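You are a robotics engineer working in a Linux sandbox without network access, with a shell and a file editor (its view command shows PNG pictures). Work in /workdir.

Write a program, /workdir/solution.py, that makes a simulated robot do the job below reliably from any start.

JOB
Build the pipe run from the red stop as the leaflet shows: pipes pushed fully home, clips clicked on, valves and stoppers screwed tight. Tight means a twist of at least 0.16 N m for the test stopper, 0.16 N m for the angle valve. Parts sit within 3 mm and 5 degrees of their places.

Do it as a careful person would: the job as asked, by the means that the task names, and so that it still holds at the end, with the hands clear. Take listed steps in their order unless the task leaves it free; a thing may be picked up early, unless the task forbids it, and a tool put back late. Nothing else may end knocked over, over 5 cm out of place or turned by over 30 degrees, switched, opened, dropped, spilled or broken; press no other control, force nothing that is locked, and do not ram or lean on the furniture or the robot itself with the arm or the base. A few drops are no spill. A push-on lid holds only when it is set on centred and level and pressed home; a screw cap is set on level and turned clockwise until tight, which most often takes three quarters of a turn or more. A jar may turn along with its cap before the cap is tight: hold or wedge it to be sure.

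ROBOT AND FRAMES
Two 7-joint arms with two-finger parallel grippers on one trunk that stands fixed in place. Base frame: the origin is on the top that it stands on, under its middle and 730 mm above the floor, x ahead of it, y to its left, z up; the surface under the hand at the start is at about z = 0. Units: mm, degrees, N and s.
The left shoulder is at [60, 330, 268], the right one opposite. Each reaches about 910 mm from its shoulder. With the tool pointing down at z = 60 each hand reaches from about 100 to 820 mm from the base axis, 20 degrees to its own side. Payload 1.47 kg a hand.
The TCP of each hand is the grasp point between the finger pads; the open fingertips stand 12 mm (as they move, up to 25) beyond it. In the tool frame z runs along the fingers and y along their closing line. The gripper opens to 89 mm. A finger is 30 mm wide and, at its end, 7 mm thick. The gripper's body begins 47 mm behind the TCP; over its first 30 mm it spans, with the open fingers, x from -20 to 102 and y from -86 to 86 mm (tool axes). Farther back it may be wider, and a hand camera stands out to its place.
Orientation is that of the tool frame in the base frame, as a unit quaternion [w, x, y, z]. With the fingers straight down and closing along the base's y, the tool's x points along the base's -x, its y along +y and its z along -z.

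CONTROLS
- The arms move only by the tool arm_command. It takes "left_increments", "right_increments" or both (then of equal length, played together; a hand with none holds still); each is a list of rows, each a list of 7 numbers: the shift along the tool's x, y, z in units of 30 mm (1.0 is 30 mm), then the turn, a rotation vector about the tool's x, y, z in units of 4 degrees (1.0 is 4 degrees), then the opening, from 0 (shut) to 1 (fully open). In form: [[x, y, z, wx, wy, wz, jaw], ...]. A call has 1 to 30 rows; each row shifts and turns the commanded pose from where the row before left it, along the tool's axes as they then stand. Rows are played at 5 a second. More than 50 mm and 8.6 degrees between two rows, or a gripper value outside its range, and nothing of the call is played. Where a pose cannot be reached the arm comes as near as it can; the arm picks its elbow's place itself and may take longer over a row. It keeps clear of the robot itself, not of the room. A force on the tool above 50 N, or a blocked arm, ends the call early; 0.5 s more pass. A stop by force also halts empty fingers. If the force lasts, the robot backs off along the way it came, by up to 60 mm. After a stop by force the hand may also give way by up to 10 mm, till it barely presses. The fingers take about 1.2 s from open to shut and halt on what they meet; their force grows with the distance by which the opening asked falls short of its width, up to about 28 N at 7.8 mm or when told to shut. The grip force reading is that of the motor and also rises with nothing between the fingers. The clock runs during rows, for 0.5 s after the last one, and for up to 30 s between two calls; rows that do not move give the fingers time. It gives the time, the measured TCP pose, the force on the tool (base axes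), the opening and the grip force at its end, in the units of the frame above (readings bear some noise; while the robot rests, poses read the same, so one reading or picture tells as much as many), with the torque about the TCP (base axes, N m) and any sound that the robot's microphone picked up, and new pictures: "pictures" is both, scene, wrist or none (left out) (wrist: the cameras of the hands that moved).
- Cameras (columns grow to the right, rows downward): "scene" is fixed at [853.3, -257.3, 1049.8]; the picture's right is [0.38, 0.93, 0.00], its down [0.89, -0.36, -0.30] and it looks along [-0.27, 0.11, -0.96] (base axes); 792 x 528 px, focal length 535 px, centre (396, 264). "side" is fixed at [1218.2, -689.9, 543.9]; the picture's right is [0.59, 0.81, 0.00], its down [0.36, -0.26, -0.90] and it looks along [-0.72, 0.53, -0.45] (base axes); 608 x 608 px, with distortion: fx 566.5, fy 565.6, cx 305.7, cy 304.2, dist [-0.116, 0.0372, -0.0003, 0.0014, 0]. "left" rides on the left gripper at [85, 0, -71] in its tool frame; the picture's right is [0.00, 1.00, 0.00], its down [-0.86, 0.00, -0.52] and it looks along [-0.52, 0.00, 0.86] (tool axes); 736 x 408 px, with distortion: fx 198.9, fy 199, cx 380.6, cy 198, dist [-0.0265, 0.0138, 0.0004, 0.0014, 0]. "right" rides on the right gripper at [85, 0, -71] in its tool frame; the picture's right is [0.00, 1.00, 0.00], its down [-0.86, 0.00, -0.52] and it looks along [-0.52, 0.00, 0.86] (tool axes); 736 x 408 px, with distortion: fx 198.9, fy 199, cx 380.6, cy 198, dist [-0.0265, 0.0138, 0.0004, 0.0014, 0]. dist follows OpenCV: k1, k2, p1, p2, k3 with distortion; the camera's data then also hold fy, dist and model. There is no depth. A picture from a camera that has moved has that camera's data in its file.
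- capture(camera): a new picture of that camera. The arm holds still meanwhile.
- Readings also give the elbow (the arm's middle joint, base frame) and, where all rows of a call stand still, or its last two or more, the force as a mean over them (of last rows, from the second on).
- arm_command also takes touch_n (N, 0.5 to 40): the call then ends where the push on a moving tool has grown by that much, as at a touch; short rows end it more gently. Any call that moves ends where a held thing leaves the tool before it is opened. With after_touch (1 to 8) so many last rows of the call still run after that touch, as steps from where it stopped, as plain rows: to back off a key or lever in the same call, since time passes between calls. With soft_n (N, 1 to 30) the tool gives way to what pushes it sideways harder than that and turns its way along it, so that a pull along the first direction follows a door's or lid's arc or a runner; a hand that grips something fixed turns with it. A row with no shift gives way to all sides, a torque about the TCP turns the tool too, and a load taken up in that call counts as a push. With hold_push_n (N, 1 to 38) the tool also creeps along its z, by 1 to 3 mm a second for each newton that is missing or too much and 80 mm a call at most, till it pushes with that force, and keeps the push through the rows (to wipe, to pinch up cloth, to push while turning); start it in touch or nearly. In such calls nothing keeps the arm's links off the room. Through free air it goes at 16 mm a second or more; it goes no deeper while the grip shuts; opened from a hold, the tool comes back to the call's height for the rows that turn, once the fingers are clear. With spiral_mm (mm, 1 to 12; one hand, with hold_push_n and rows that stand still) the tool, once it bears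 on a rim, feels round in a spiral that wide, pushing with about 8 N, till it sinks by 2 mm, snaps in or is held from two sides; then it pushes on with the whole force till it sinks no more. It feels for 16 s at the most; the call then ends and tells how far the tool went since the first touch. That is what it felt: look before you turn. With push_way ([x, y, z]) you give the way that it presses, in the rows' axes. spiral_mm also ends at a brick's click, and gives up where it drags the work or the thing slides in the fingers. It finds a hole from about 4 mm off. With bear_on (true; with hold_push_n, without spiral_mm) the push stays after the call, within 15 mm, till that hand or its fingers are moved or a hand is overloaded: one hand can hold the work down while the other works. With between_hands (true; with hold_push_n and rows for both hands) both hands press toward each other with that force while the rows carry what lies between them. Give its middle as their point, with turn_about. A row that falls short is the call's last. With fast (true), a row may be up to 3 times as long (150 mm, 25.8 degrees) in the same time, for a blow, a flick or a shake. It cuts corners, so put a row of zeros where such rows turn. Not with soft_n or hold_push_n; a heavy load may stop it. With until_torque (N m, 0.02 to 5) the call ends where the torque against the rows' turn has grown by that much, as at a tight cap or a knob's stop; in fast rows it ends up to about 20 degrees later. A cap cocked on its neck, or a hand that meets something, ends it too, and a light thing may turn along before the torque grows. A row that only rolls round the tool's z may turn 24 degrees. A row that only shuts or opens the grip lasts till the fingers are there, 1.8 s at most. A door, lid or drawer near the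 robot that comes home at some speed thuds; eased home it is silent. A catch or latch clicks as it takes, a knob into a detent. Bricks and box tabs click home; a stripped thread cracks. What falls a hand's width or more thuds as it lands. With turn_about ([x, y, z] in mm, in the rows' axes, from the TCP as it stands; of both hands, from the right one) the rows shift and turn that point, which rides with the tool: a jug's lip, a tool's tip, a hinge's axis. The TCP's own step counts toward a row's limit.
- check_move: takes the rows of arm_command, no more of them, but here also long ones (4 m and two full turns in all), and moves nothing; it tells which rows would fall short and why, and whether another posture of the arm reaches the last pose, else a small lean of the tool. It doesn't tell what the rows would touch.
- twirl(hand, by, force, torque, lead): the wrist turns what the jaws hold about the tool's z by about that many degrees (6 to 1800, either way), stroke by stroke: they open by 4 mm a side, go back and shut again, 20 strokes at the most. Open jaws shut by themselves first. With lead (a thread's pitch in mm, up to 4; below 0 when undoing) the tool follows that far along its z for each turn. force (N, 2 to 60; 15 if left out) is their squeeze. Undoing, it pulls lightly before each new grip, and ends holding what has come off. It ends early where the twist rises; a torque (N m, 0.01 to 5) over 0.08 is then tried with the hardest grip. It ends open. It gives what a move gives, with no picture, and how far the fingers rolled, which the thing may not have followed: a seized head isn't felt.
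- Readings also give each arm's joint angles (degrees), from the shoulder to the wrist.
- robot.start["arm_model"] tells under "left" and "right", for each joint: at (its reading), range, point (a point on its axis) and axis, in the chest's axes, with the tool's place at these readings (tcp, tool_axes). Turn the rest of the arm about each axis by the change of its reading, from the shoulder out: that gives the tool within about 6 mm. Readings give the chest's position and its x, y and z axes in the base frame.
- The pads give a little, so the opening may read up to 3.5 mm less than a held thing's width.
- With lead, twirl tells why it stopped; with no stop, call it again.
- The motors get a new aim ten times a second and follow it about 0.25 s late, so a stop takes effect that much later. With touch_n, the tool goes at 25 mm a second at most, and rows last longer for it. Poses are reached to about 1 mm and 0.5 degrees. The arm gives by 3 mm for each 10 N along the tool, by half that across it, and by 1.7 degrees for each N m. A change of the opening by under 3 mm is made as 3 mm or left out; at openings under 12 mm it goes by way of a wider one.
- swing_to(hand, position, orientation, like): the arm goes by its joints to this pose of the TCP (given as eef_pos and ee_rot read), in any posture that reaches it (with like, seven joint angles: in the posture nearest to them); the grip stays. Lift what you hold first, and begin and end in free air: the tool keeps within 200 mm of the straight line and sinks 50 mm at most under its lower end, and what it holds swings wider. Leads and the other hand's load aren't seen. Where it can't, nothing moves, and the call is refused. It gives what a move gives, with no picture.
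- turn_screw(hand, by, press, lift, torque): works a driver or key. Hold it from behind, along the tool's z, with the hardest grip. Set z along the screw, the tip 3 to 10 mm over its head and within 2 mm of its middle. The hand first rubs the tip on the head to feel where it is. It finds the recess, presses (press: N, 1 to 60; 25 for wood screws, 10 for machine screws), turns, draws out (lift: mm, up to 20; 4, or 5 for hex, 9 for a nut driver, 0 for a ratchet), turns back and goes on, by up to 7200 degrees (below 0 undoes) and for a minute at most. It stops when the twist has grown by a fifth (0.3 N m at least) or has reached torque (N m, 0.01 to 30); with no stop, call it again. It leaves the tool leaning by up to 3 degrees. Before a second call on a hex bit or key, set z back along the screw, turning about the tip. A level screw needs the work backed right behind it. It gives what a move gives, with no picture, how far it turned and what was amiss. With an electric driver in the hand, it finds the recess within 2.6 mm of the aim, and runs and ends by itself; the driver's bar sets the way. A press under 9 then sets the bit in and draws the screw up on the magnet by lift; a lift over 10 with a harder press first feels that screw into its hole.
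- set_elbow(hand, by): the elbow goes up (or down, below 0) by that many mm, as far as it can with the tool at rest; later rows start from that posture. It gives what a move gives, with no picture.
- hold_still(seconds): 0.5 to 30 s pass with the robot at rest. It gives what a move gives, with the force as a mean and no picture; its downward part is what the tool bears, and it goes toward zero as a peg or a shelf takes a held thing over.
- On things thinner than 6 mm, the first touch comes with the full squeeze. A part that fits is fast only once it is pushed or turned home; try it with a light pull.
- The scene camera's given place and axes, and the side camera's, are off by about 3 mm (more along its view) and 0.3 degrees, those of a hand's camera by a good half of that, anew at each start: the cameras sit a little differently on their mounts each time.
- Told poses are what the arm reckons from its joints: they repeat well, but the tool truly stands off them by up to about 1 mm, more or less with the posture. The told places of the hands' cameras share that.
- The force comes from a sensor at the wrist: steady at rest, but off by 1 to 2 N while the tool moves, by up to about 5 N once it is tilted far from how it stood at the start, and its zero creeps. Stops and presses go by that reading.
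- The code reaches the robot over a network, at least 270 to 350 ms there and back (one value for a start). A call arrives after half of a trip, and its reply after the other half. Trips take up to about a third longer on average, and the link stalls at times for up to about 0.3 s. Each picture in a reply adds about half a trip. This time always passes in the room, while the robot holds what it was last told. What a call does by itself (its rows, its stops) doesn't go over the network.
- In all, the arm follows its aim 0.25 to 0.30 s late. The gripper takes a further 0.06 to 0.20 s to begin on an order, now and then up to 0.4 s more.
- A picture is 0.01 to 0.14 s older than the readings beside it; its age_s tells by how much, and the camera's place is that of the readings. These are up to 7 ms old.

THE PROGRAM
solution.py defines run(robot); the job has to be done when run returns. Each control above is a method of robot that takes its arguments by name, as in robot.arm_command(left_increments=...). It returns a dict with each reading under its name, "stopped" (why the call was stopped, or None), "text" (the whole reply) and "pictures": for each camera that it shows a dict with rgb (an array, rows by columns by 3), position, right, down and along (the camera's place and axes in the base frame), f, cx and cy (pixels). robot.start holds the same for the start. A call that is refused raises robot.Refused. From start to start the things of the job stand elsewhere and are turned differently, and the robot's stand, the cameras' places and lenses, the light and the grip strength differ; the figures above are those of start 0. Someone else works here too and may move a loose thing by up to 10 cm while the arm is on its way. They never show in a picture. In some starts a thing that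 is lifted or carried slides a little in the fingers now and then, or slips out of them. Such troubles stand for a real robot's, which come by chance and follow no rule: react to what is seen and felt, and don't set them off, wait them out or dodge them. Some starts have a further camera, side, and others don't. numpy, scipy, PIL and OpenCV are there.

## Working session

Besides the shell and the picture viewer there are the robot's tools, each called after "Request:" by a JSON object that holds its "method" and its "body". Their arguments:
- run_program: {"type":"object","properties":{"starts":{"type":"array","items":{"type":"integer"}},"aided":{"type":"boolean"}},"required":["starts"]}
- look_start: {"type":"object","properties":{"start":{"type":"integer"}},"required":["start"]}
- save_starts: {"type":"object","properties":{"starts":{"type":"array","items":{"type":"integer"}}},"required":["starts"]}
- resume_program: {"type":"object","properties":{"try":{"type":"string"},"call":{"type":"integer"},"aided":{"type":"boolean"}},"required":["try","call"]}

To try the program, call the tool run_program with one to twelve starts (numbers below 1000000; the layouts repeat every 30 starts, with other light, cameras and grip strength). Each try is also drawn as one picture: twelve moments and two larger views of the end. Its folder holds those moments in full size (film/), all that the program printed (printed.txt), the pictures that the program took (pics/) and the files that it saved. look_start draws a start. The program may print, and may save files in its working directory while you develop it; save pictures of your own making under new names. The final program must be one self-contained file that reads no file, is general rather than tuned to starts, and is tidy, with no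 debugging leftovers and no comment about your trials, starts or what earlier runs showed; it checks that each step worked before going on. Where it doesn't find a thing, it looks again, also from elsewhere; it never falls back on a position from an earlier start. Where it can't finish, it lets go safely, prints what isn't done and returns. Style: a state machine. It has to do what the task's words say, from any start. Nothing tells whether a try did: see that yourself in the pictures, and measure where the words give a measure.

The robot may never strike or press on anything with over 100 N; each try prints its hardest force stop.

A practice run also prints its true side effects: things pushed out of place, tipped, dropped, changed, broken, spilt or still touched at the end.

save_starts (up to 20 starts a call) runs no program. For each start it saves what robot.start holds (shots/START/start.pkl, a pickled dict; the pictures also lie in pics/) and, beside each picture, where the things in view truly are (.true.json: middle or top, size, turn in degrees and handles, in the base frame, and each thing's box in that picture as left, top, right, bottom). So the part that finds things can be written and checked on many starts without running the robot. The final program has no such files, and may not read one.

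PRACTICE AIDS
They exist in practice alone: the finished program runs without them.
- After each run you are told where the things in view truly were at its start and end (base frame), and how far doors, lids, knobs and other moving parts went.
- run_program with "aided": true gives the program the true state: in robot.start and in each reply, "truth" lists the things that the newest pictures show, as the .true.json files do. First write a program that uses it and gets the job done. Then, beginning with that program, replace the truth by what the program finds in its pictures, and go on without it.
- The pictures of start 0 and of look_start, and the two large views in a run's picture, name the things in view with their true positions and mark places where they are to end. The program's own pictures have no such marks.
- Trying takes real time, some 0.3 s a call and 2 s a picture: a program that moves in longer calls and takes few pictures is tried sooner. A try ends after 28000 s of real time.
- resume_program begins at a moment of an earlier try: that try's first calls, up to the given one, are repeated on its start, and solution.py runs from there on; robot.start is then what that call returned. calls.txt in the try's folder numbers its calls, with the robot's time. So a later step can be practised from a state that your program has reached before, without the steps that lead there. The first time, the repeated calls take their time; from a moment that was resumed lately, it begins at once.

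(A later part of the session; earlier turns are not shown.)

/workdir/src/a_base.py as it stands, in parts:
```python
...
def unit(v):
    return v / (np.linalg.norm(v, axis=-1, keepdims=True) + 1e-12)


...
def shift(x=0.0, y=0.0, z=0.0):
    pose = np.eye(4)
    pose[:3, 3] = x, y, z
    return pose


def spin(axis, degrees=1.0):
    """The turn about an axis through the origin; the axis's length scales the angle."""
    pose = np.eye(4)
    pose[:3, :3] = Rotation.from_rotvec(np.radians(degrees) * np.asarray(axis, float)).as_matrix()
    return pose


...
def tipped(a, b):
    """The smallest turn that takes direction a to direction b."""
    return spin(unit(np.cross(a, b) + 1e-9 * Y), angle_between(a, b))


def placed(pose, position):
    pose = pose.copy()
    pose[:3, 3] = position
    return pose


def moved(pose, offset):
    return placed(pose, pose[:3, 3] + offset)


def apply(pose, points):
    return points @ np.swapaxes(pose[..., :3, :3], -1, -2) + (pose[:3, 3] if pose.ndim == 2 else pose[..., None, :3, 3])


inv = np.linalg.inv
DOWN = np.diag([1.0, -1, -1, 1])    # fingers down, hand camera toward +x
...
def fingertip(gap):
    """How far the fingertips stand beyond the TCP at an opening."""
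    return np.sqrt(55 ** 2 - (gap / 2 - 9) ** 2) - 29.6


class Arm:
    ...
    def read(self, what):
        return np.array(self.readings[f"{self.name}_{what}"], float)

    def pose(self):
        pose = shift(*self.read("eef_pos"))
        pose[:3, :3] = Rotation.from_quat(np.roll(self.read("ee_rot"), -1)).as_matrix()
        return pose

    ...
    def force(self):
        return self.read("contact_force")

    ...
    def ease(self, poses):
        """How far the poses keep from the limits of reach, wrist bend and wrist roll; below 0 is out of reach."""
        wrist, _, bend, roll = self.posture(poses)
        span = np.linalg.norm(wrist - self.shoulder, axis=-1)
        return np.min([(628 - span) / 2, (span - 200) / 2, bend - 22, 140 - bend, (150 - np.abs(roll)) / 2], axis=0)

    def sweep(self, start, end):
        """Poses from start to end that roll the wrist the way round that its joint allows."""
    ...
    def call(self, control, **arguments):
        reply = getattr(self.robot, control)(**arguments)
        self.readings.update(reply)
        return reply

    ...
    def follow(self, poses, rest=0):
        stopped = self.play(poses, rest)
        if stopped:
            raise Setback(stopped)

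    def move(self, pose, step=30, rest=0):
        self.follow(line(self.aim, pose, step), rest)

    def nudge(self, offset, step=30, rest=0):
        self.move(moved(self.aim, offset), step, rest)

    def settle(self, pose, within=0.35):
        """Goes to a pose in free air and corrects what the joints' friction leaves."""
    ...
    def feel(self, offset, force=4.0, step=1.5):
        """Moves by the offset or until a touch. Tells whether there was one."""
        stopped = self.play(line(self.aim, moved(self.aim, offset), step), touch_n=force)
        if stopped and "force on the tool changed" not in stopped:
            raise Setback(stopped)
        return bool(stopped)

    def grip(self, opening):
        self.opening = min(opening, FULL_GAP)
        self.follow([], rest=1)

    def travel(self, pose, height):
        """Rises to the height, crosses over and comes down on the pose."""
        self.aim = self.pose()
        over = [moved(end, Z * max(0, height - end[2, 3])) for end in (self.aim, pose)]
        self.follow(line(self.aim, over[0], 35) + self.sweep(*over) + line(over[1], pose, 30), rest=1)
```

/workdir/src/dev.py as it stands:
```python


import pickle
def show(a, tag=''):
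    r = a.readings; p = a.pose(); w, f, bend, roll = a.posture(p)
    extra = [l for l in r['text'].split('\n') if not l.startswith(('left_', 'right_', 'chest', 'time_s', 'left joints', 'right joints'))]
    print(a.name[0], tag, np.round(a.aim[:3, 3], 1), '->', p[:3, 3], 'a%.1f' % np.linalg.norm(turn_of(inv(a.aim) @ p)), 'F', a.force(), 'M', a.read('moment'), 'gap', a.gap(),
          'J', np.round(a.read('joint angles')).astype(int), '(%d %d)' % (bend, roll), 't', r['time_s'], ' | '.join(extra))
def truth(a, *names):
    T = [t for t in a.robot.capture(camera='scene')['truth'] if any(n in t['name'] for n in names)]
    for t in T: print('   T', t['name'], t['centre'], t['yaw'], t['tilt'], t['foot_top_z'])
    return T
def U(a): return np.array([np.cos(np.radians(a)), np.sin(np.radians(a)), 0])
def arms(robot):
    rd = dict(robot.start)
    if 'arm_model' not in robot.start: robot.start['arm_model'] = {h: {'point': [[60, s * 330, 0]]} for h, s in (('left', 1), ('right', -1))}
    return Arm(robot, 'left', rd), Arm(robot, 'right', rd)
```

Request:
{"method": "resume_program", "body": {"try": "runs/016_start1", "call": 222, "aided": true}}

```text
start 1: the program ran to its end; ended at 356 s after 3 calls; force stops 0; side effects: none; picture: runs/019_start1/film.png
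truly, at the start (base frame, mm): brass elbow middle [388.0, -320.0, 35.0], turned -129.0 degrees; copper pipe middle [560.0, -155.0, 27.0], turned 90.0 degrees; brass tee middle [609.0, -393.0, 35.0], turned 14.0 degrees; copper pipe middle [560.0, -20.0, 27.0], turned 90.0 degrees; brass tee middle [684.0, 224.0, 35.0], turned 72.0 degrees; copper pipe middle [560.0, 115.0, 27.0], turned 90.0 degrees; brass elbow middle [398.0, 259.0, 35.0], turned -71.0 degrees; pipe clip middle [697.0, -86.0, 20.0], turned -72.0 degrees; pipe clip middle [644.0, 131.0, 20.0], turned 122.0 degrees; pipe clip middle [516.0, 272.0, 20.0], turned 43.0 degrees; test stopper middle [658.0, -278.0, 26.0], turned 117.0 degrees; angle valve middle [698.0, -152.0, 25.0], turned 23.0 degrees; angle valve middle [524.0, 356.0, 25.0], turned 72.0 degrees; test stopper middle [671.0, -10.0, 26.0], turned 33.0 degrees; leaflet middle [222.0, -22.0, 133.0], turned 93.0 degrees; mounting rail middle [465.0, -20.0, 23.0], turned 90.0 degrees
truly, at the end (base frame, mm): brass elbow middle [469.0, -227.0, 40.0], turned 90.0 degrees; copper pipe middle [469.0, -173.0, 36.0], turned 91.0 degrees; brass tee middle [468.0, -113.0, 39.0], turned 91.0 degrees; copper pipe middle [468.0, -54.0, 36.0], turned 90.0 degrees; brass tee middle [467.0, 6.0, 39.0], turned 90.0 degrees; copper pipe middle [467.0, 66.0, 36.0], turned 91.0 degrees; brass elbow middle [466.0, 119.0, 39.0], turned -89.0 degrees; pipe clip middle [699.0, -105.0, 20.0], turned -85.0 degrees; pipe clip middle [644.0, 112.0, 20.0], turned 133.0 degrees; pipe clip middle [516.0, 252.0, 20.0], turned 60.0 degrees; test stopper middle [662.0, -294.0, 26.0], turned 106.0 degrees; angle valve middle [701.0, -171.0, 25.0], turned 24.0 degrees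; angle valve middle [523.0, 336.0, 25.0], turned 72.0 degrees; test stopper middle [673.0, -29.0, 26.0], turned 33.0 degrees; pipe run job board middle [537.0, -42.0, 14.0], turned 90.0 degrees; mounting rail middle [467.0, -43.0, 23.0], turned 90.0 degrees
l elbow [500.6 300.2 199.5] -> [500.4 299.8 199.8] a0.0 F [-0.1  0.1 -0.1] M [-0.02 -0.01 -0.02] gap 88.9 J [ 46  -5 -41 126  -3  58 -54] (57 -56) t 354.9 left hand out of reach, approached as far as the arm can: row 1
30 0 [484.9 230.2  38.5] -5.0 camz 0.87 [ 55. 160.]
30 180 [484.9 230.2  38.5] 33.0 camz -0.87 [ 55. -20.]
35 0 [488.2 232.6  39.5] -3.0 camz 0.82 [ 49. 156.]
35 180 [488.2 232.6  39.5] 27.0 camz -0.82 [ 49. -24.]
40 0 [491.2 234.6  40.4] -0.0 camz 0.77 [ 43. 151.]
40 180 [491.2 234.6  40.4] 21.0 camz -0.77 [ 43. -29.]
45 0 [493.8 236.5  41. ] 3.0 camz 0.71 [ 37. 145.]
45 180 [493.8 236.5  41. ] 15.0 camz -0.71 [ 37. -35.]
50 0 [496.3 238.2  41.5] 6.0 camz 0.64 [ 32. 138.]
50 180 [496.3 238.2  41.5] 10.0 camz -0.64 [ 32. -42.]
55 0 [498.6 239.8  41.7] 5.0 camz 0.57 [ 27. 129.]
55 180 [498.6 239.8  41.7] 5.0 camz -0.57 [ 27. -51.]
60 0 [500.8 241.4  41.8] 1.0 camz 0.5 [ 23. 119.]
60 180 [500.8 241.4  41.8] 1.0 camz -0.5 [ 23. -61.]
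65 0 [502.9 242.8  41.6] -1.0 camz 0.42 [ 21. 106.]
65 180 [502.9 242.8  41.6] -1.0 camz -0.42 [ 21. -74.]
0 -52.0 [ 133. -162.] [-0.87  0.   -0.5 ]
30 -20.0 [ 123. -140.] [-0.75 -0.43 -0.5 ]
60 5.0 [  89. -141.] [-0.43 -0.75 -0.5 ]
90 3.0 [  65. -144.] [-0.   -0.87 -0.5 ]
120 -2.0 [  48. -154.] [ 0.43 -0.75 -0.5 ]
150 -11.0 [  38. -173.] [ 0.75 -0.43 -0.5 ]
180 -7.0 [ 41. 163.] [ 0.87 -0.   -0.5 ]
210 1.0 [ 55. 149.] [ 0.75  0.43 -0.5 ]
240 4.0 [ 75. 142.] [ 0.43  0.75 -0.5 ]
270 5.0 [102. 140.] [ 0.    0.87 -0.5 ]
300 -37.0 [128. 148.] [-0.43  0.75 -0.5 ]
330 -58.0 [135. 172.] [-0.75  0.43 -0.5 ]
   T pipe clip [699.0, -105.0, 20.0] -85.0 90 [12.0, 28.0]
   T pipe clip [644.0, 112.0, 20.0] 133.0 90 [12.0, 28.0]
   T pipe clip [516.0, 252.0, 20.0] 60.0 90 [12.0, 28.0]
   T test stopper [662.0, -294.0, 26.0] 106.0 92 [8.0, 45.0]
   T angle valve [701.0, -171.0, 25.0] 24.0 87 [2.0, 47.0]
   T angle valve [523.0, 336.0, 25.0] 72.0 87 [2.0, 47.0]
   T test stopper [673.0, -29.0, 26.0] 33.0 92 [8.0, 45.0]
```

```bash
cd /workdir && python -c "
import pickle,numpy as np
s=pickle.load(open('shots/0/start.pkl','rb'))
for h in ('left','right'):
    m=s['arm_model'][h]
    for k,v in m.items(): print(h,k,v)
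print(s['text'][:1500])
"; grep -n "check_move" -r runs/*/solution.py | head; grep -h "check" runs/*/printed.txt | head -20
```

```text
left at [15.52, 10.63, 21.18, 85.55, -3.83, 84.52, -143.35]
left range [[-175.0, 175.0], [-116.0, 118.0], [-175.0, 175.0], [-3.0, 181.0], [-175.0, 175.0], [-95.0, 178.0], [-175.0, 175.0]]
left point [[60.0, 330.0, 0.0], [60.0, 330.0, 0.0], [112.1, 315.5, 288.0], [153.4, 284.4, 279.0], [435.6, 80.2, 323.3], [435.6, 80.2, 323.3], [496.5, 34.7, 226.3]]
left axis [[0.0, 0.0, -1.0], [0.2676, 0.9635, 0.0], [-0.1778, 0.0494, -0.9828], [0.5917, 0.8034, -0.0667], [-0.7977, 0.5954, 0.0954], [0.5982, 0.8014, -0.0002], [0.0, 0.0002, 1.0]]
left slides [False, False, False, False, False, False, False]
left tcp [496.5, 34.7, 76.5]
left tool_axes [[-1.0, 0.0016, 0.0], [0.0016, 1.0, -0.0002], [0.0, -0.0002, -1.0]]
right at [82.07, -45.64, -47.82, 116.33, -32.27, 96.88, -139.89]
right range [[-175.0, 175.0], [-116.0, 118.0], [-175.0, 175.0], [-3.0, 181.0], [-175.0, 175.0], [-95.0, 178.0], [-175.0, 175.0]]
right point [[60.0, -330.0, 0.0], [60.0, -330.0, 0.0], [31.1, -537.5, 204.9], [73.0, -518.5, 230.1], [353.8, -336.3, 336.3], [353.8, -336.3, 336.3], [412.0, -287.4, 239.4]]
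right axis [[0.0, 0.0, 1.0], [-0.9904, 0.138, 0.0], [-0.0987, -0.7082, 0.6991], [-0.5935, 0.6058, 0.5299], [0.7597, 0.6391, 0.1203], [-0.6437, 0.7653, -0.0003], [0.0005, 0.0, -1.0]]
right slides [False, False, False, False, False, False, False]
right tcp [412.1, -287.4, 89.6]
right tool_axes [[-1.0, 0.0007, -0.0005], [0.0007, 1.0, 0.0], [0.0005, 0.0, -1.0]]
time_s: 0.0
left_eef_pos: [496.5, 34.4, 344.4]
left_ee_rot: [0.0, 0.001, 1.0, 0.0]
left_contact_force: [0.0, 0.0, 0.0]
left_moment: [0.0, 0.0, 0.0]
left_finger_gap: 88.8
left_grasp_force: 0.1
left_joint angles: [15.5, 10.6, 21.2, 85.6, -3.8, 84.5, -143.4]
left_elbow: [152.8, 283.9, 547.0]
right_eef_pos: [411.9, -287.6, 357.5]
right_ee_rot: [0.0, 0.001, 1.0, 0.0]
right_contact_force: [0.0, 0.0, 0.0]
right_moment: [0.0, 0.0, 0.0]
right_finger_gap: 88.8
right_grasp_force: 0.1
right_joint angles: [82.1, -45.6, -47.8, 116.3, -32.3, 96.9, -139.9]
right_elbow: [73.1, -518.0, 498.0]
chest position: [-0.0, -0.1, 268.1]
chest axes: [[1.0, -0.0004, 0.0], [0.0004, 1.0, 0.0], [0.0, 0.0, 1.0]]
```

```bash
cd /workdir && cat >> src/dev.py <<'EOF'
def frame(z, x, origin):
    P = np.eye(4); P[:3, :3] = np.c_[x, np.cross(z, x), z]; P[:3, 3] = origin; return P
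def snap(a, name):
    q = a.robot.capture(camera=a.name); pickle.dump(q['pictures'][a.name], open(name + '.pkl', 'wb'))
def low(T, gap):
    t = fingertip(gap); return apply(T, np.array([[x, y, t] for x in (-15, 15) for y in (-gap / 2 - 7, gap / 2 + 7)]))[:, 2].min()
EOF
cat > src/t_clip.py <<'EOF'


def run(robot):
    l, r = arms(robot)
    r.travel(placed(spin(Z, 90) @ DOWN, [330, -540, 330]), 330)
    c = np.array([516, 252, 20.]); legs = U(35)
    P = frame(-legs, Z, c + 18 * legs)
    G = shift(0, 0, 24) @ spin(Y, 60) @ DOWN @ spin(Z, 180)
    G = G @ shift(0, 0, -(13.5 - low(P @ G, 43)) / abs((P @ G)[2, 2]))
    T = P @ G
    l.grip(58)
    l.move(moved(T, Z * 100)); show(l, 'over')
    l.move(moved(T, Z * 30)); l.settle(moved(T, Z * 25)); show(l, 'near'); snap(l, 'c1')
    print(l.feel(-25 * Z)); show(l, 'down')
    l.grip(0); show(l, 'grip'); snap(l, 'c2')
    l.nudge(Z * 100); show(l, 'up'); snap(l, 'c3')
    truth(l, 'clip')
    # roll round to the heading 180 (tool pointing away from the robot, camera on top)
    V = placed(spin(Z, -20) @ DOWN, [560, 180, 140])
    l.move(placed(tipped(l.aim[:3, 2], -Z) @ l.aim, [560, 180, 140])); show(l, 'vert')
    l.follow(l.sweep(l.aim, V)); show(l, 'V')
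    Q = placed(spin(Z, 160), [570, 180, 12])
    for k in range(1, 7):
        l.move(placed(spin(U(70), -10 * k) @ V, [560, 180, 140])); show(l, 'lean%d' % (10 * k)); print(l.read('elbow'))
    l.move(moved(Q @ G, Z * 10)); show(l, 'pre'); print(l.read('elbow'))
    l.settle(moved(Q @ G, Z * 6))
    print(l.feel(-10 * Z, 2.5)); show(l, 'touch')
    truth(l, 'clip')
    l.grip(60); show(l, 'open')
    l.move(l.aim @ shift(0, 0, -40)); l.nudge(Z * 80); show(l, 'away')
    truth(l, 'clip')
EOF
cat src/a_base.py src/dev.py src/t_clip.py > solution.py
```

```text
(no output)
```

Request:
{"method": "resume_program", "body": {"try": "runs/016_start1", "call": 222, "aided": true}}

```text
start 1: the program ran to its end; ended at 399 s after 30 calls; force stops 0; side effects: none; picture: runs/020_start1/film.png
truly, at the start (base frame, mm): brass elbow middle [388.0, -320.0, 35.0], turned -129.0 degrees; copper pipe middle [560.0, -155.0, 27.0], turned 90.0 degrees; brass tee middle [609.0, -393.0, 35.0], turned 14.0 degrees; copper pipe middle [560.0, -20.0, 27.0], turned 90.0 degrees; brass tee middle [684.0, 224.0, 35.0], turned 72.0 degrees; copper pipe middle [560.0, 115.0, 27.0], turned 90.0 degrees; brass elbow middle [398.0, 259.0, 35.0], turned -71.0 degrees; pipe clip middle [697.0, -86.0, 20.0], turned -72.0 degrees; pipe clip middle [644.0, 131.0, 20.0], turned 122.0 degrees; pipe clip middle [516.0, 272.0, 20.0], turned 43.0 degrees; test stopper middle [658.0, -278.0, 26.0], turned 117.0 degrees; angle valve middle [698.0, -152.0, 25.0], turned 23.0 degrees; angle valve middle [524.0, 356.0, 25.0], turned 72.0 degrees; test stopper middle [671.0, -10.0, 26.0], turned 33.0 degrees; leaflet middle [222.0, -22.0, 133.0], turned 93.0 degrees; mounting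 rail middle [465.0, -20.0, 23.0], turned 90.0 degrees
truly, at the end (base frame, mm): brass elbow middle [469.0, -227.0, 40.0], turned 90.0 degrees; copper pipe middle [469.0, -173.0, 36.0], turned 91.0 degrees; brass tee middle [468.0, -113.0, 39.0], turned 91.0 degrees; copper pipe middle [468.0, -54.0, 36.0], turned 90.0 degrees; brass tee middle [467.0, 6.0, 39.0], turned 90.0 degrees; copper pipe middle [467.0, 66.0, 36.0], turned 91.0 degrees; brass elbow middle [466.0, 119.0, 39.0], turned -89.0 degrees; pipe clip middle [699.0, -105.0, 20.0], turned -85.0 degrees; pipe clip middle [644.0, 112.0, 20.0], turned 133.0 degrees; pipe clip middle [571.0, 180.0, 30.0], turned 160.0 degrees; test stopper middle [662.0, -294.0, 26.0], turned 106.0 degrees; angle valve middle [701.0, -171.0, 25.0], turned 24.0 degrees; angle valve middle [523.0, 336.0, 25.0], turned 72.0 degrees; test stopper middle [673.0, -29.0, 26.0], turned 33.0 degrees; pipe run job board middle [537.0, -42.0, 14.0], turned 90.0 degrees; mounting rail middle [467.0, -43.0, 23.0], turned 90.0 degrees
.01 0.  ] gap 42.8 J [ 136  -37 -109  110  -40   63 -102] (52 -128) t 375.3 
l V [560. 180. 140.] -> [559.8 179.4 140.2] a0.5 F [ 0.3  0.1 -0.6] M [-0.02  0.03 -0.01] gap 42.8 J [ 152  -23 -131  112  -21   55   11] (52 -3) t 379.8 
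l lean10 [560. 180. 140.] -> [560.1 180.2 140.4] a0.4 F [-0.1  0.2 -0.5] M [-0.03 -0.04 -0.01] gap 42.8 J [ 146  -16 -128  122  -20   39   10] (37 -4) t 381.1 
[176.  357.9 541.2]
l lean20 [560. 180. 140.] -> [559.6 180.5 140.1] a0.2 F [ 0.2  0.2 -0.5] M [-0.04  0.01 -0.02] gap 42.8 J [ 143  -10 -127  133  -16   22    8] (21 -6) t 382.6 
[151.1 345.9 551. ]
l lean30 [560. 180. 140.] -> [560.1 180.7 139.7] a0.3 F [ 0.2  0.3 -0.5] M [-0.04  0.   -0.04] gap 42.8 J [ 144   -8 -130  140  -22    5   12] (7 -48) t 383.8 
[144.  342.  552.9]
l lean40 [560. 180. 140.] -> [561.  179.7 140.3] a0.3 F [ 0.4  0.5 -0.2] M [-0.06  0.04 -0.07] gap 42.8 J [ 117  -26 -108  134 -102   11   76] (9 -175) t 386.1 
[169.9 435.  523.9]
l lean50 [560. 180. 140.] -> [560.6 179.8 140.3] a0.3 F [-0.4  0.5 -0.4] M [-0.06 -0.07 -0.04] gap 42.8 J [ 111  -37 -101  136 -134   20  100] (7 174) t 387.3 
[174.  483.  497.1]
l lean60 [560. 180. 140.] -> [560.5 180.  139.9] a0.2 F [-0.2  1.1 -0.8] M [-0.1  -0.1  -0.14] gap 42.8 J [ 107  -49  -98  141 -154   32  109] (22 -174) t 388.8 
[176.2 530.1 455.1]
l pre [549.6 187.4  58.6] -> [549.1 187.1  58. ] a0.2 F [ 0.   0.6 -0.2] M [-0.05 -0.02 -0.1 ] gap 42.8 J [ 113  -59 -111  142 -169   40  112] (37 -177) t 390.2 
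[208.  549.  404.9]
True
l touch [549.4 187.1  47.8] -> [549.4 187.1  47.8] a0.0 F [-0.2  0.9  0.6] M [-0.05 -0.02 -0.08] gap 42.8 J [ 114  -60 -112  142 -171   41  112] (39 -177) t 393.9 stopped in row 7 (left hand): the force on the tool changed by as much as was asked; the commanded pose now lies on the row's line, as far along as the tool got
   T pipe clip [699.0, -105.0, 20.0] -85.0 90 [12.0, 28.0]
   T pipe clip [644.0, 112.0, 20.0] 133.0 90 [12.0, 28.0]
   T pipe clip [571.0, 180.0, 30.0] 160.0 0 [12.0, 48.0]
l open [549.4 187.1  47.8] -> [549.4 187.   47.7] a0.0 F [-0.2  0.7  0. ] M [-0.05 -0.02 -0.09] gap 60.5 J [ 114  -60 -112  142 -171   41  112] (39 -177) t 395.9 
l away [516.8 198.8 147.9] -> [517.  199.3 147.9] a0.2 F [ 0.   0.7 -0.2] M [-0.06 -0.05 -0.08] gap 60.5 J [  94  -47  -90  150 -155   30  110] (22 -173) t 398.6 
   T pipe clip [699.0, -105.0, 20.0] -85.0 90 [12.0, 28.0]
   T pipe clip [644.0, 112.0, 20.0] 133.0 90 [12.0, 28.0]
   T pipe clip [571.0, 180.0, 30.0] 160.0 0 [12.0, 48.0]
```

View /workdir/runs/020_start1/film.png

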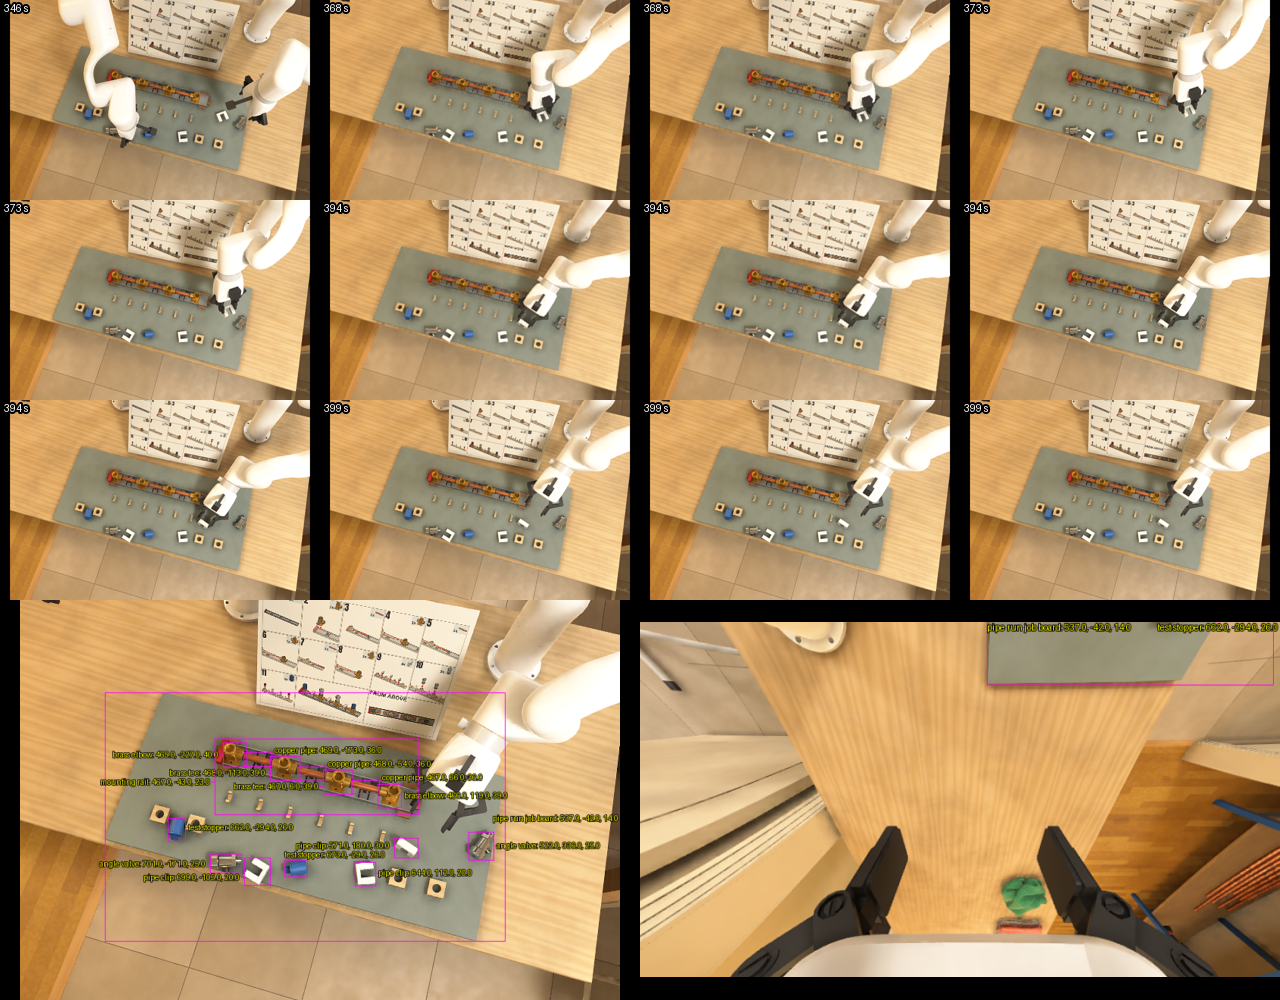

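```bash
cd /workdir && ./pr | head -14; tail -32 runs/020_start1/calls.txt | cut -c1-150
```

```text
l over [500.8 241.4 141.8] -> [500.2 241.2 141.6] a0.5 F [-0.1 0.4 -0.3] M [-0.04 -0.03 -0.05] gap 58.0 J [ 99 -20 -77 141 -68 48 -75] (31 -85) t 358.1 
l near [501.1 241.1 66.5] -> [501.1 241.1 66.5] a0.4 F [ 0. 0.1 -0.5] M [-0.01 -0.04 -0.03] gap 58.0 J [ 129 -22 -110 140 -82 43 -61] (25 -67) t 363.4 
False
l down [501.1 241.1 41.5] -> [501.3 241.3 41.5] a0.2 F [ 0.1 0.2 -0.1] M [-0.02 0. -0.03] gap 58.0 J [ 133 -28 -115 140 -89 46 -57] (23 -60) t 368.2 
l grip [501.1 241.1 41.5] -> [501.3 241.4 41.6] a0.4 F [ 0.1 0.2 -0.1] M [ 0. -0.01 -0.03] gap 42.8 J [ 133 -28 -115 140 -89 46 -57] (23 -60) t 370.4 
l up [501.1 241.1 141.5] -> [500.6 240.8 141.2] a0.1 F [ 0. 0.1 -0.6] M [ 0.01 -0.03 -0.03] gap 42.8 J [ 96 -16 -75 141 -65 44 -77] (31 -86) t 372.6 
 T pipe clip [699.0, -105.0, 20.0] -85.0 90 [12.0, 28.0]
 T pipe clip [644.0, 112.0, 20.0] 133.0 90 [12.0, 28.0]
 T pipe clip [516.0, 251.0, 119.0] 40.0 90 [111.0, 127.0]
l vert [560. 180. 140.] -> [560.3 179.8 140.1] a0.3 F [ 0.1 -0.3 -0.5] M [0.04 0.01 0. ] gap 42.8 J [ 136 -37 -109 110 -40 63 -102] (52 -128) t 375.3 
l V [560. 180. 140.] -> [559.8 179.4 140.2] a0.5 F [ 0.3 0.1 -0.6] M [-0.02 0.03 -0.01] gap 42.8 J [ 152 -23 -131 112 -21 55 11] (52 -3) t 379.8 
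l lean10 [560. 180. 140.] -> [560.1 180.2 140.4] a0.4 F [-0.1 0.2 -0.5] M [-0.03 -0.04 -0.01] gap 42.8 J [ 146 -16 -128 122 -20 39 10] (37 -4) t 381.1 
[176. 357.9 541.2]
l lean20 [560. 180. 140.] -> [559.6 180.5 140.1] a0.2 F [ 0.2 0.2 -0.5] M [-0.04 0.01 -0.02] gap 42.8 J [ 143 -10 -127 133 -16 22 8] (21 -6) t 382.6 
221 345.9 s capture
222 348.8 s arm_command
223 353.0 s arm_command
224 354.7 s arm_command
225 358.1 s arm_command
226 359.5 s arm_command
227 360.8 s arm_command
228 362.1 s arm_command
229 363.4 s arm_command
230 363.7 s capture
231 368.2 s arm_command
232 370.4 s arm_command
233 370.8 s capture
234 372.6 s arm_command
235 373.0 s capture
236 373.5 s capture
237 375.3 s arm_command
238 379.8 s arm_command
239 381.1 s arm_command
240 382.6 s arm_command
241 383.8 s arm_command
242 386.1 s arm_command
243 387.3 s arm_command
244 388.8 s arm_command
245 390.2 s arm_command
246 391.5 s arm_command
247 393.9 s arm_command
248 394.2 s capture
249 395.9 s arm_command
250 397.1 s arm_command
251 398.6 s arm_command
252 399.0 s capture
```

```bash
cd /workdir && cat > src/t_clip.py <<'EOF'


def run(robot):
    l, r = arms(robot)
    T = placed(spin(Z, -20) @ DOWN, [571, 180, 12 + 36 - 14 + 24])
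    l.move(moved(T, Z * 90)); show(l, 'over'); l.call('set_elbow', hand='left', by=150); show(l, 'elbow')
    l.move(moved(T, Z * 40)); snap(l, 'c0')
    l.settle(moved(T, Z * 20)); print(l.feel(-20 * Z)); l.grip(0); show(l, 'grip'); snap(l, 'c1')
    l.nudge(Z * 70)
    S = placed(spin(Z, -89.6) @ DOWN, [467.3, 66, T[2, 3] + 4])
    l.move(moved(S, Z * 70)); l.settle(moved(S, Z * 40)); show(l, 'above'); snap(l, 'c2')
    truth(l, 'clip')
    print(l.feel(-45 * Z, 3)); show(l, 'touch')
    for k in range(22):
        l.nudge(-1.5 * Z, rest=2); show(l, 'push')
        if l.force()[2] > 38: break
    truth(l, 'clip')
    l.nudge(Z * l.force()[2] / 2.6, rest=2); show(l, 'relax')
    for k in range(3):
        l.nudge(Z * 1, rest=2); show(l, 'pull')
    l.nudge(-3 * Z)
    l.grip(60); l.nudge(Z * 50); snap(l, 'c3')
    truth(l, 'clip')
EOF
cat src/a_base.py src/dev.py src/t_clip.py > solution.py; cat > pr <<'EOF'
#!/bin/bash
cat runs/$(ls runs | tail -1)/printed.txt | sed 's/the force on the tool changed by as much as was asked.*got/TOUCH/; s/ (right hand)//; s/ (left hand)//; s/  */ /g' | cut -c1-${1:-300}
EOF
cat >> src/dev.py <<'EOF'
def pad(): print(('.' * 99 + '\n') * 22)
EOF
echo "    pad()" >> src/t_clip.py; cat src/a_base.py src/dev.py src/t_clip.py > solution.py
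```

```text
(no output)
```

Request:
{"method": "resume_program", "body": {"try": "runs/020_start1", "call": 252, "aided": true}}

```text
start 1: the program ran to its end; ended at 477 s after 51 calls; force stops 0; side effects: none; picture: runs/021_start1/film.png
truly, at the start (base frame, mm): brass elbow middle [388.0, -320.0, 35.0], turned -129.0 degrees; copper pipe middle [560.0, -155.0, 27.0], turned 90.0 degrees; brass tee middle [609.0, -393.0, 35.0], turned 14.0 degrees; copper pipe middle [560.0, -20.0, 27.0], turned 90.0 degrees; brass tee middle [684.0, 224.0, 35.0], turned 72.0 degrees; copper pipe middle [560.0, 115.0, 27.0], turned 90.0 degrees; brass elbow middle [398.0, 259.0, 35.0], turned -71.0 degrees; pipe clip middle [697.0, -86.0, 20.0], turned -72.0 degrees; pipe clip middle [644.0, 131.0, 20.0], turned 122.0 degrees; pipe clip middle [516.0, 272.0, 20.0], turned 43.0 degrees; test stopper middle [658.0, -278.0, 26.0], turned 117.0 degrees; angle valve middle [698.0, -152.0, 25.0], turned 23.0 degrees; angle valve middle [524.0, 356.0, 25.0], turned 72.0 degrees; test stopper middle [671.0, -10.0, 26.0], turned 33.0 degrees; leaflet middle [222.0, -22.0, 133.0], turned 93.0 degrees; mounting rail middle [465.0, -20.0, 23.0], turned 90.0 degrees
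truly, at the end (base frame, mm): brass elbow middle [470.0, -227.0, 39.0], turned 90.0 degrees; copper pipe middle [469.0, -173.0, 36.0], turned 91.0 degrees; brass tee middle [469.0, -113.0, 39.0], turned 91.0 degrees; copper pipe middle [468.0, -54.0, 36.0], turned 90.0 degrees; brass tee middle [468.0, 6.0, 39.0], turned 90.0 degrees; copper pipe middle [468.0, 66.0, 36.0], turned 90.0 degrees; brass elbow middle [467.0, 119.0, 39.0], turned -89.0 degrees; pipe clip middle [699.0, -105.0, 20.0], turned -86.0 degrees; pipe clip middle [645.0, 112.0, 20.0], turned 133.0 degrees; pipe clip middle [467.0, 68.0, 35.0], turned 90.0 degrees; test stopper middle [662.0, -295.0, 26.0], turned 106.0 degrees; angle valve middle [701.0, -171.0, 25.0], turned 24.0 degrees; angle valve middle [523.0, 335.0, 25.0], turned 72.0 degrees; test stopper middle [673.0, -29.0, 26.0], turned 33.0 degrees; mounting rail middle [468.0, -43.0, 23.0], turned 90.0 degrees; pipe run job board middle [537.0, -42.0, 14.0], turned 90.0 degrees
7  63.8  49. ] a0.5 F [-0.3 -3.8 -0.9] M [-0.07  0.01 -0.01] gap 42.8 J [ 156  -37 -120  122  -44   47  -26] (35 -57) t 471.2 
   T pipe clip [699.0, -105.0, 20.0] -86.0 90 [12.0, 28.0]
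   T pipe clip [645.0, 112.0, 20.0] 133.0 90 [12.0, 28.0]
   T pipe clip [467.0, 68.0, 35.0] 90.0 0 [17.0, 53.0]
...................................................................................................
...................................................................................................
...................................................................................................
...................................................................................................
...................................................................................................
...................................................................................................
...................................................................................................
...................................................................................................
...................................................................................................
...................................................................................................
...................................................................................................
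...................................................................................................
...................................................................................................
...................................................................................................
...................................................................................................
...................................................................................................
...................................................................................................
...................................................................................................
...................................................................................................
...................................................................................................
...................................................................................................
...................................................................................................
```

```bash
cd /workdir && ./pr | grep -v '^\.\.\.' | sed 's/J \[[^]]*\] ([^)]*)//'
```

```text
l over [571. 180. 148.] -> [571. 179.3 148.2] a0.3 F [ 0.2 -0.7 -0.2] M [ 0.1 0.02 -0.01] gap 60.5  t 402.0 
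l elbow [571. 180. 148.] -> [571. 180. 148.2] a0.2 F [ 0.2 -0.1 -0.5] M [ 0.01 0.03 -0.01] gap 60.5  t 403.7 left hand out of reach, approached as far as the arm can: row 1
False
l grip [570.3 179.2 58.8] -> [570.8 179.3 59. ] a0.2 F [ 0. -0.2 0. ] M [ 0.02 0.01 -0.01] gap 42.8  t 419.0 
l above [467.5 66.2 102.1] -> [467.5 66.2 102.1] a0.2 F [ 0. 0.1 -0.4] M [ 0. -0.01 -0.02] gap 42.8  t 425.1 
 T pipe clip [699.0, -105.0, 20.0] -85.0 90 [12.0, 28.0]
 T pipe clip [644.0, 112.0, 20.0] 133.0 90 [12.0, 28.0]
 T pipe clip [468.0, 67.0, 73.0] 91.0 0 [55.0, 91.0]
True
l touch [466.5 66.3 64.3] -> [466.5 66.3 64.3] a0.0 F [-0.8 -0.2 0.4] M [-0.01 0.05 0. ] gap 42.8  t 432.5 stopped in row 27: TOUCH
l push [466.5 66.3 62.8] -> [466.7 66.2 64.2] a0.3 F [-2.5 0.2 2.7] M [0.03 0.11 0. ] gap 42.8  t 433.9 
l push [466.5 66.3 61.3] -> [466.9 65.9 64.1] a0.3 F [-4.1 1.7 7.7] M [0.09 0.2 0. ] gap 42.8  t 435.4 
l push [466.5 66.3 59.8] -> [467. 65.8 64.1] a0.4 F [-4.9 2.8 10.4] M [0.13 0.26 0. ] gap 42.8  t 436.9 
l push [466.5 66.3 58.3] -> [467. 65.8 64. ] a0.3 F [-5.8 3. 14.2] M [0.13 0.28 0. ] gap 42.8  t 438.3 
l push [466.5 66.3 56.8] -> [467. 65.8 63.8] a0.2 F [-5.2 3.6 16. ] M [0.16 0.27 0. ] gap 42.8  t 439.8 
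l push [466.5 66.3 55.3] -> [466.4 66.2 63. ] a0.3 F [-9. 6.9 20.4] M [0.12 0.25 0. ] gap 42.8  t 441.3 heard: snap
l push [466.5 66.3 53.8] -> [466.4 66.1 63. ] a0.4 F [-9.9 7.5 22.9] M [ 0.2 0.28 -0.03] gap 42.8  t 442.7 
l push [466.5 66.3 52.3] -> [466.5 66. 63. ] a0.5 F [-11.2 9.2 27.5] M [ 0.23 0.36 -0.06] gap 42.8  t 444.2 
l push [466.5 66.3 50.8] -> [466.5 66. 62.9] a0.5 F [-12.3 10.2 30.1] M [ 0.23 0.36 -0.08] gap 43.2  t 445.6 
l push [466.5 66.3 49.3] -> [466.4 65.7 62.3] a0.6 F [-12.5 10.3 31.4] M [ 0.29 0.43 -0.03] gap 42.8  t 447.1 
l push [466.5 66.3 47.8] -> [466.3 65. 59.3] a0.3 F [-10.9 8. 26.7] M [0.2 0.31 0.09] gap 42.8  t 448.6 
l push [466.5 66.3 46.3] -> [466.4 64.9 59.2] a0.5 F [-11.8 9.3 31.2] M [0.22 0.41 0.08] gap 42.8  t 450.1 
l push [466.5 66.3 44.8] -> [466.5 64.7 58.2] a0.5 F [-12. 9. 31.9] M [0.27 0.41 0.03] gap 42.8  t 451.5 
l push [466.5 66.3 43.3] -> [466.5 63.7 54.4] a0.3 F [-10.2 5.6 26.7] M [0.23 0.39 0.05] gap 42.8  t 453.0 
l push [466.5 66.3 41.8] -> [466.6 63.7 54.4] a0.3 F [-12.4 6.5 30.7] M [0.25 0.44 0.08] gap 42.8  t 454.5 
l push [466.5 66.3 40.3] -> [466.6 63.5 53.9] a0.4 F [-12.9 6.7 31.8] M [0.27 0.43 0.05] gap 42.8  t 455.9 
l push [466.5 66.3 38.8] -> [466.8 63.1 50.4] a0.3 F [-10.3 4. 27.3] M [0.2 0.43 0.1 ] gap 42.8  t 457.4 
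l push [466.5 66.3 37.3] -> [466.8 63.1 50.3] a0.3 F [-11. 4.5 29. ] M [0.3 0.4 0.12] gap 42.8  t 458.9 
l push [466.5 66.3 35.8] -> [466.8 63. 50.1] a0.2 F [-11.9 5.3 31.3] M [0.27 0.38 0.09] gap 42.8  t 460.4 
l push [466.5 66.3 34.3] -> [466.6 62.5 47.4] a0.2 F [-11.4 5.6 29.9] M [0.14 0.3 0.16] gap 42.8  t 461.8 
l push [466.5 66.3 32.8] -> [466.7 62.5 47.4] a0.2 F [-12.7 6.1 32.4] M [0.23 0.3 0.18] gap 42.8  t 463.3 
l push [466.5 66.3 31.3] -> [466.7 62.5 47.3] a0.2 F [-14.4 8.1 37.3] M [0.18 0.34 0.18] gap 42.8  t 464.8 
 T pipe clip [699.0, -105.0, 20.0] -154.0 90 [12.0, 28.0]
 T pipe clip [644.0, 112.0, 20.0] 148.0 90 [12.0, 28.0]
 T pipe clip [467.0, 67.0, 34.0] 90.0 0 [16.0, 52.0]
l relax [466.5 66.3 45.6] -> [466.5 63.6 47.7] a0.5 F [-2.3 -4.2 3.5] M [-0.03 0.09 0.07] gap 42.8  t 466.8 heard: pop
l pull [466.5 66.3 46.6] -> [466.5 63.7 47.8] a0.6 F [-1.5 -4.6 0.9] M [-0.1 0.08 0.07] gap 42.8  t 468.2 
l pull [466.5 66.3 47.6] -> [466.6 63.9 48.7] a0.6 F [-0.1 -4.3 0.1] M [-0.11 0.02 -0.02] gap 42.8  t 469.7 
l pull [466.5 66.3 48.6] -> [466.7 63.8 49. ] a0.5 F [-0.3 -3.8 -0.9] M [-0.07 0.01 -0.01] gap 42.8  t 471.2 
 T pipe clip [699.0, -105.0, 20.0] -86.0 90 [12.0, 28.0]
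 T pipe clip [645.0, 112.0, 20.0] 133.0 90 [12.0, 28.0]
 T pipe clip [467.0, 68.0, 35.0] 90.0 0 [17.0, 53.0]
```

```bash
cd /workdir && sed -i "s/def pad(): print(('.' \* 99 + '\\\\n') \* 22)/def pad(): print(('.' * 399 + '\\\\n') * 6)/" src/dev.py && tail -1 src/dev.py && cat > src/t_valve.py <<'EOF'


def run(robot):
    l, r = arms(robot)
    ax = unit(np.array([56, -25.5, 0])); P = frame(ax, Z, [493.3, 346, 26])
    G = shift(-4.5, 0, 54) @ spin(Y, 60) @ DOWN @ spin(Z, 180) @ shift(0, 0, -fingertip(30))
    T = P @ G; print(T.round(2), low(T, 30), l.ease(T))
    l.grip(56); l.travel(moved(T, Z * 60), 150); show(l, 'over')
    l.settle(moved(T, Z * 25)); snap(l, 'v0')
    print(l.feel(-25 * Z)); show(l, 'down')
    l.grip(0); show(l, 'grip'); snap(l, 'v1')
    l.nudge(Z * 100); show(l, 'up'); snap(l, 'v2')
    truth(l, 'valve')
    Q = placed(spin(Z, 175), [635.8, 256, 28])
    l.move(moved(Q @ G, Z * 60)); show(l, 'pre')
    l.settle(moved(Q @ G, Z * 6)); show(l, 'near'); snap(l, 'v3')
    truth(l, 'valve')
    print(l.feel(-22 * Z, 2.5)); show(l, 'touch'); print('foot', (l.pose() @ inv(G))[:3, 3])
    truth(l, 'valve'); snap(l, 'v4')
    pad()
EOF
cat src/a_base.py src/dev.py src/t_valve.py > solution.py; tail -2 runs/021_start1/calls.txt
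```

```text
def pad(): print(('.' * 399 + '\n') * 6)
302 475.8 s capture
303 476.3 s capture
```

Request:
{"method": "resume_program", "body": {"try": "runs/021_start1", "call": 303, "aided": true}}

```text
start 1: the program ran to its end; ended at 510 s after 22 calls; force stops 0; side effects: run top3 is still touched; picture: runs/022_start1/film.png
truly, at the start (base frame, mm): brass elbow middle [388.0, -320.0, 35.0], turned -129.0 degrees; copper pipe middle [560.0, -155.0, 27.0], turned 90.0 degrees; brass tee middle [609.0, -393.0, 35.0], turned 14.0 degrees; copper pipe middle [560.0, -20.0, 27.0], turned 90.0 degrees; brass tee middle [684.0, 224.0, 35.0], turned 72.0 degrees; copper pipe middle [560.0, 115.0, 27.0], turned 90.0 degrees; brass elbow middle [398.0, 259.0, 35.0], turned -71.0 degrees; pipe clip middle [697.0, -86.0, 20.0], turned -72.0 degrees; pipe clip middle [644.0, 131.0, 20.0], turned 122.0 degrees; pipe clip middle [516.0, 272.0, 20.0], turned 43.0 degrees; test stopper middle [658.0, -278.0, 26.0], turned 117.0 degrees; angle valve middle [698.0, -152.0, 25.0], turned 23.0 degrees; angle valve middle [524.0, 356.0, 25.0], turned 72.0 degrees; test stopper middle [671.0, -10.0, 26.0], turned 33.0 degrees; leaflet middle [222.0, -22.0, 133.0], turned 93.0 degrees; mounting rail middle [465.0, -20.0, 23.0], turned 90.0 degrees
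truly, at the end (base frame, mm): brass elbow middle [470.0, -227.0, 39.0], turned 90.0 degrees; copper pipe middle [469.0, -173.0, 36.0], turned 91.0 degrees; brass tee middle [469.0, -113.0, 39.0], turned 91.0 degrees; copper pipe middle [468.0, -54.0, 36.0], turned 90.0 degrees; brass tee middle [468.0, 6.0, 39.0], turned 90.0 degrees; copper pipe middle [468.0, 66.0, 36.0], turned 90.0 degrees; brass elbow middle [467.0, 119.0, 39.0], turned -89.0 degrees; pipe clip middle [699.0, -105.0, 20.0], turned -86.0 degrees; pipe clip middle [645.0, 112.0, 20.0], turned 133.0 degrees; pipe clip middle [467.0, 68.0, 35.0], turned 90.0 degrees; test stopper middle [662.0, -295.0, 26.0], turned 106.0 degrees; angle valve middle [701.0, -171.0, 25.0], turned 24.0 degrees; angle valve middle [638.0, 259.0, 56.0], turned 152.0 degrees; test stopper middle [673.0, -29.0, 26.0], turned 33.0 degrees; pipe run job board middle [537.0, -42.0, 14.0], turned 90.0 degrees; mounting rail middle [468.0, -43.0, 23.0], turned 90.0 degrees
01.0, -171.0, 25.0] 24.0 87 [2.0, 47.0]
   T angle valve [638.0, 259.0, 56.0] 152.0 3 [24.0, 88.0]
...............................................................................................................................................................................................................................................................................................................................................................................................................
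...............................................................................................................................................................................................................................................................................................................................................................................................................
...............................................................................................................................................................................................................................................................................................................................................................................................................
...............................................................................................................................................................................................................................................................................................................................................................................................................
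...............................................................................................................................................................................................................................................................................................................................................................................................................
...............................................................................................................................................................................................................................................................................................................................................................................................................
```

```bash
cd /workdir && ./pr | grep -v '^\.\.\.'; tail -3 runs/$(ls runs | tail -1)/calls.txt
```

```text
[[ 7.9000e-01 -4.1000e-01 -4.6000e-01 5.5385e+02]
 [-3.6000e-01 -9.1000e-01 2.1000e-01 3.1843e+02]
 [-5.0000e-01 -0.0000e+00 -8.7000e-01 4.3210e+01]
 [ 0.0000e+00 0.0000e+00 0.0000e+00 1.0000e+00]] 13.999999999999993 42.18800199371054
l over [553.9 318.4 103.2] -> [553.6 318.6 101.8] a0.2 F [ 0.3 -0.4 -0.9] M [ 0.06 0.11 -0.03] gap 56.2 J [ 154 -45 -136 86 -33 93 0] (85 -15) t 481.6 
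False
l down [553.2 318.7 43.2] -> [553.3 318.9 42.7] a0.2 F [ 0. -0.2 -0.5] M [ 0.04 0.03 -0.04] gap 56.2 J [ 155 -50 -138 88 -36 87 2] (78 -14) t 494.2 
l grip [553.2 318.7 43.2] -> [553.5 318.6 43. ] a0.3 F [ 0.2 -0.5 -0.3] M [ 0.04 0.01 -0.04] gap 29.9 J [ 155 -50 -138 88 -36 87 2] (78 -14) t 496.1 
l up [553.2 318.7 143.2] -> [553.1 319.7 143.5] a0.3 F [ 0.2 -0.4 -1.4] M [ 0.04 0.01 -0.04] gap 29.9 J [ 154 -41 -136 84 -30 98 -2] (90 -16) t 498.3 
 T angle valve [701.0, -171.0, 25.0] 24.0 87 [2.0, 47.0]
 T angle valve [523.0, 336.0, 125.0] 73.0 87 [103.0, 148.0]
l pre [618.7 257.5 154.5] -> [618.6 257.5 154.6] a0.2 F [-0.2 0.3 -1.5] M [-0.03 -0.04 -0.08] gap 29.9 J [ 104 -59 -96 136 -144 43 98] (18 175) t 503.2 
l near [618.5 257.4 100.4] -> [618.5 257.4 100.4] a0.1 F [-0.1 0.6 -1.1] M [-0.04 0. -0.1 ] gap 29.9 J [ 108 -64 -104 136 -154 46 101] (26 176) t 504.6 
 T angle valve [701.0, -171.0, 25.0] 24.0 87 [2.0, 47.0]
 T angle valve [637.0, 259.0, 66.0] 152.0 3 [34.0, 98.0]
True
l touch [618.7 257.5 90.4] -> [618.7 257.5 90.4] a0.0 F [0.1 0.8 0.2] M [-0.09 -0.03 -0.14] gap 29.9 J [ 108 -66 -105 136 -156 47 101] (28 176) t 508.5 stopped in row 10: TOUCH
foot [635.91378008 255.90653379 23.88347109]
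 T angle valve [701.0, -171.0, 25.0] 24.0 87 [2.0, 47.0]
 T angle valve [638.0, 259.0, 56.0] 152.0 3 [24.0, 88.0]

323 508.5 s arm_command
324 508.8 s capture
325 509.3 s capture
```

```bash
cd /workdir && cat > /tmp/mk.py <<'EOF'
import sys,pickle,cv2,numpy as np
run=sys.argv[1]; ims=[]
for n in sys.argv[2:]:
    c=pickle.load(open(f'/workdir/runs/{run}/{n}.pkl','rb')); ims.append(cv2.resize(c['rgb'][90:330,230:530,::-1],None,fx=2,fy=2,interpolation=cv2.INTER_CUBIC))
while len(ims)%2: ims.append(ims[0]*0)
cv2.imwrite('/workdir/v/a.png',np.vstack([np.hstack(ims[i:i+2]) for i in range(0,len(ims),2)]))
EOF
python /tmp/mk.py 022_start1 v0 v2 v3 v4
```

```text
(no output)
```

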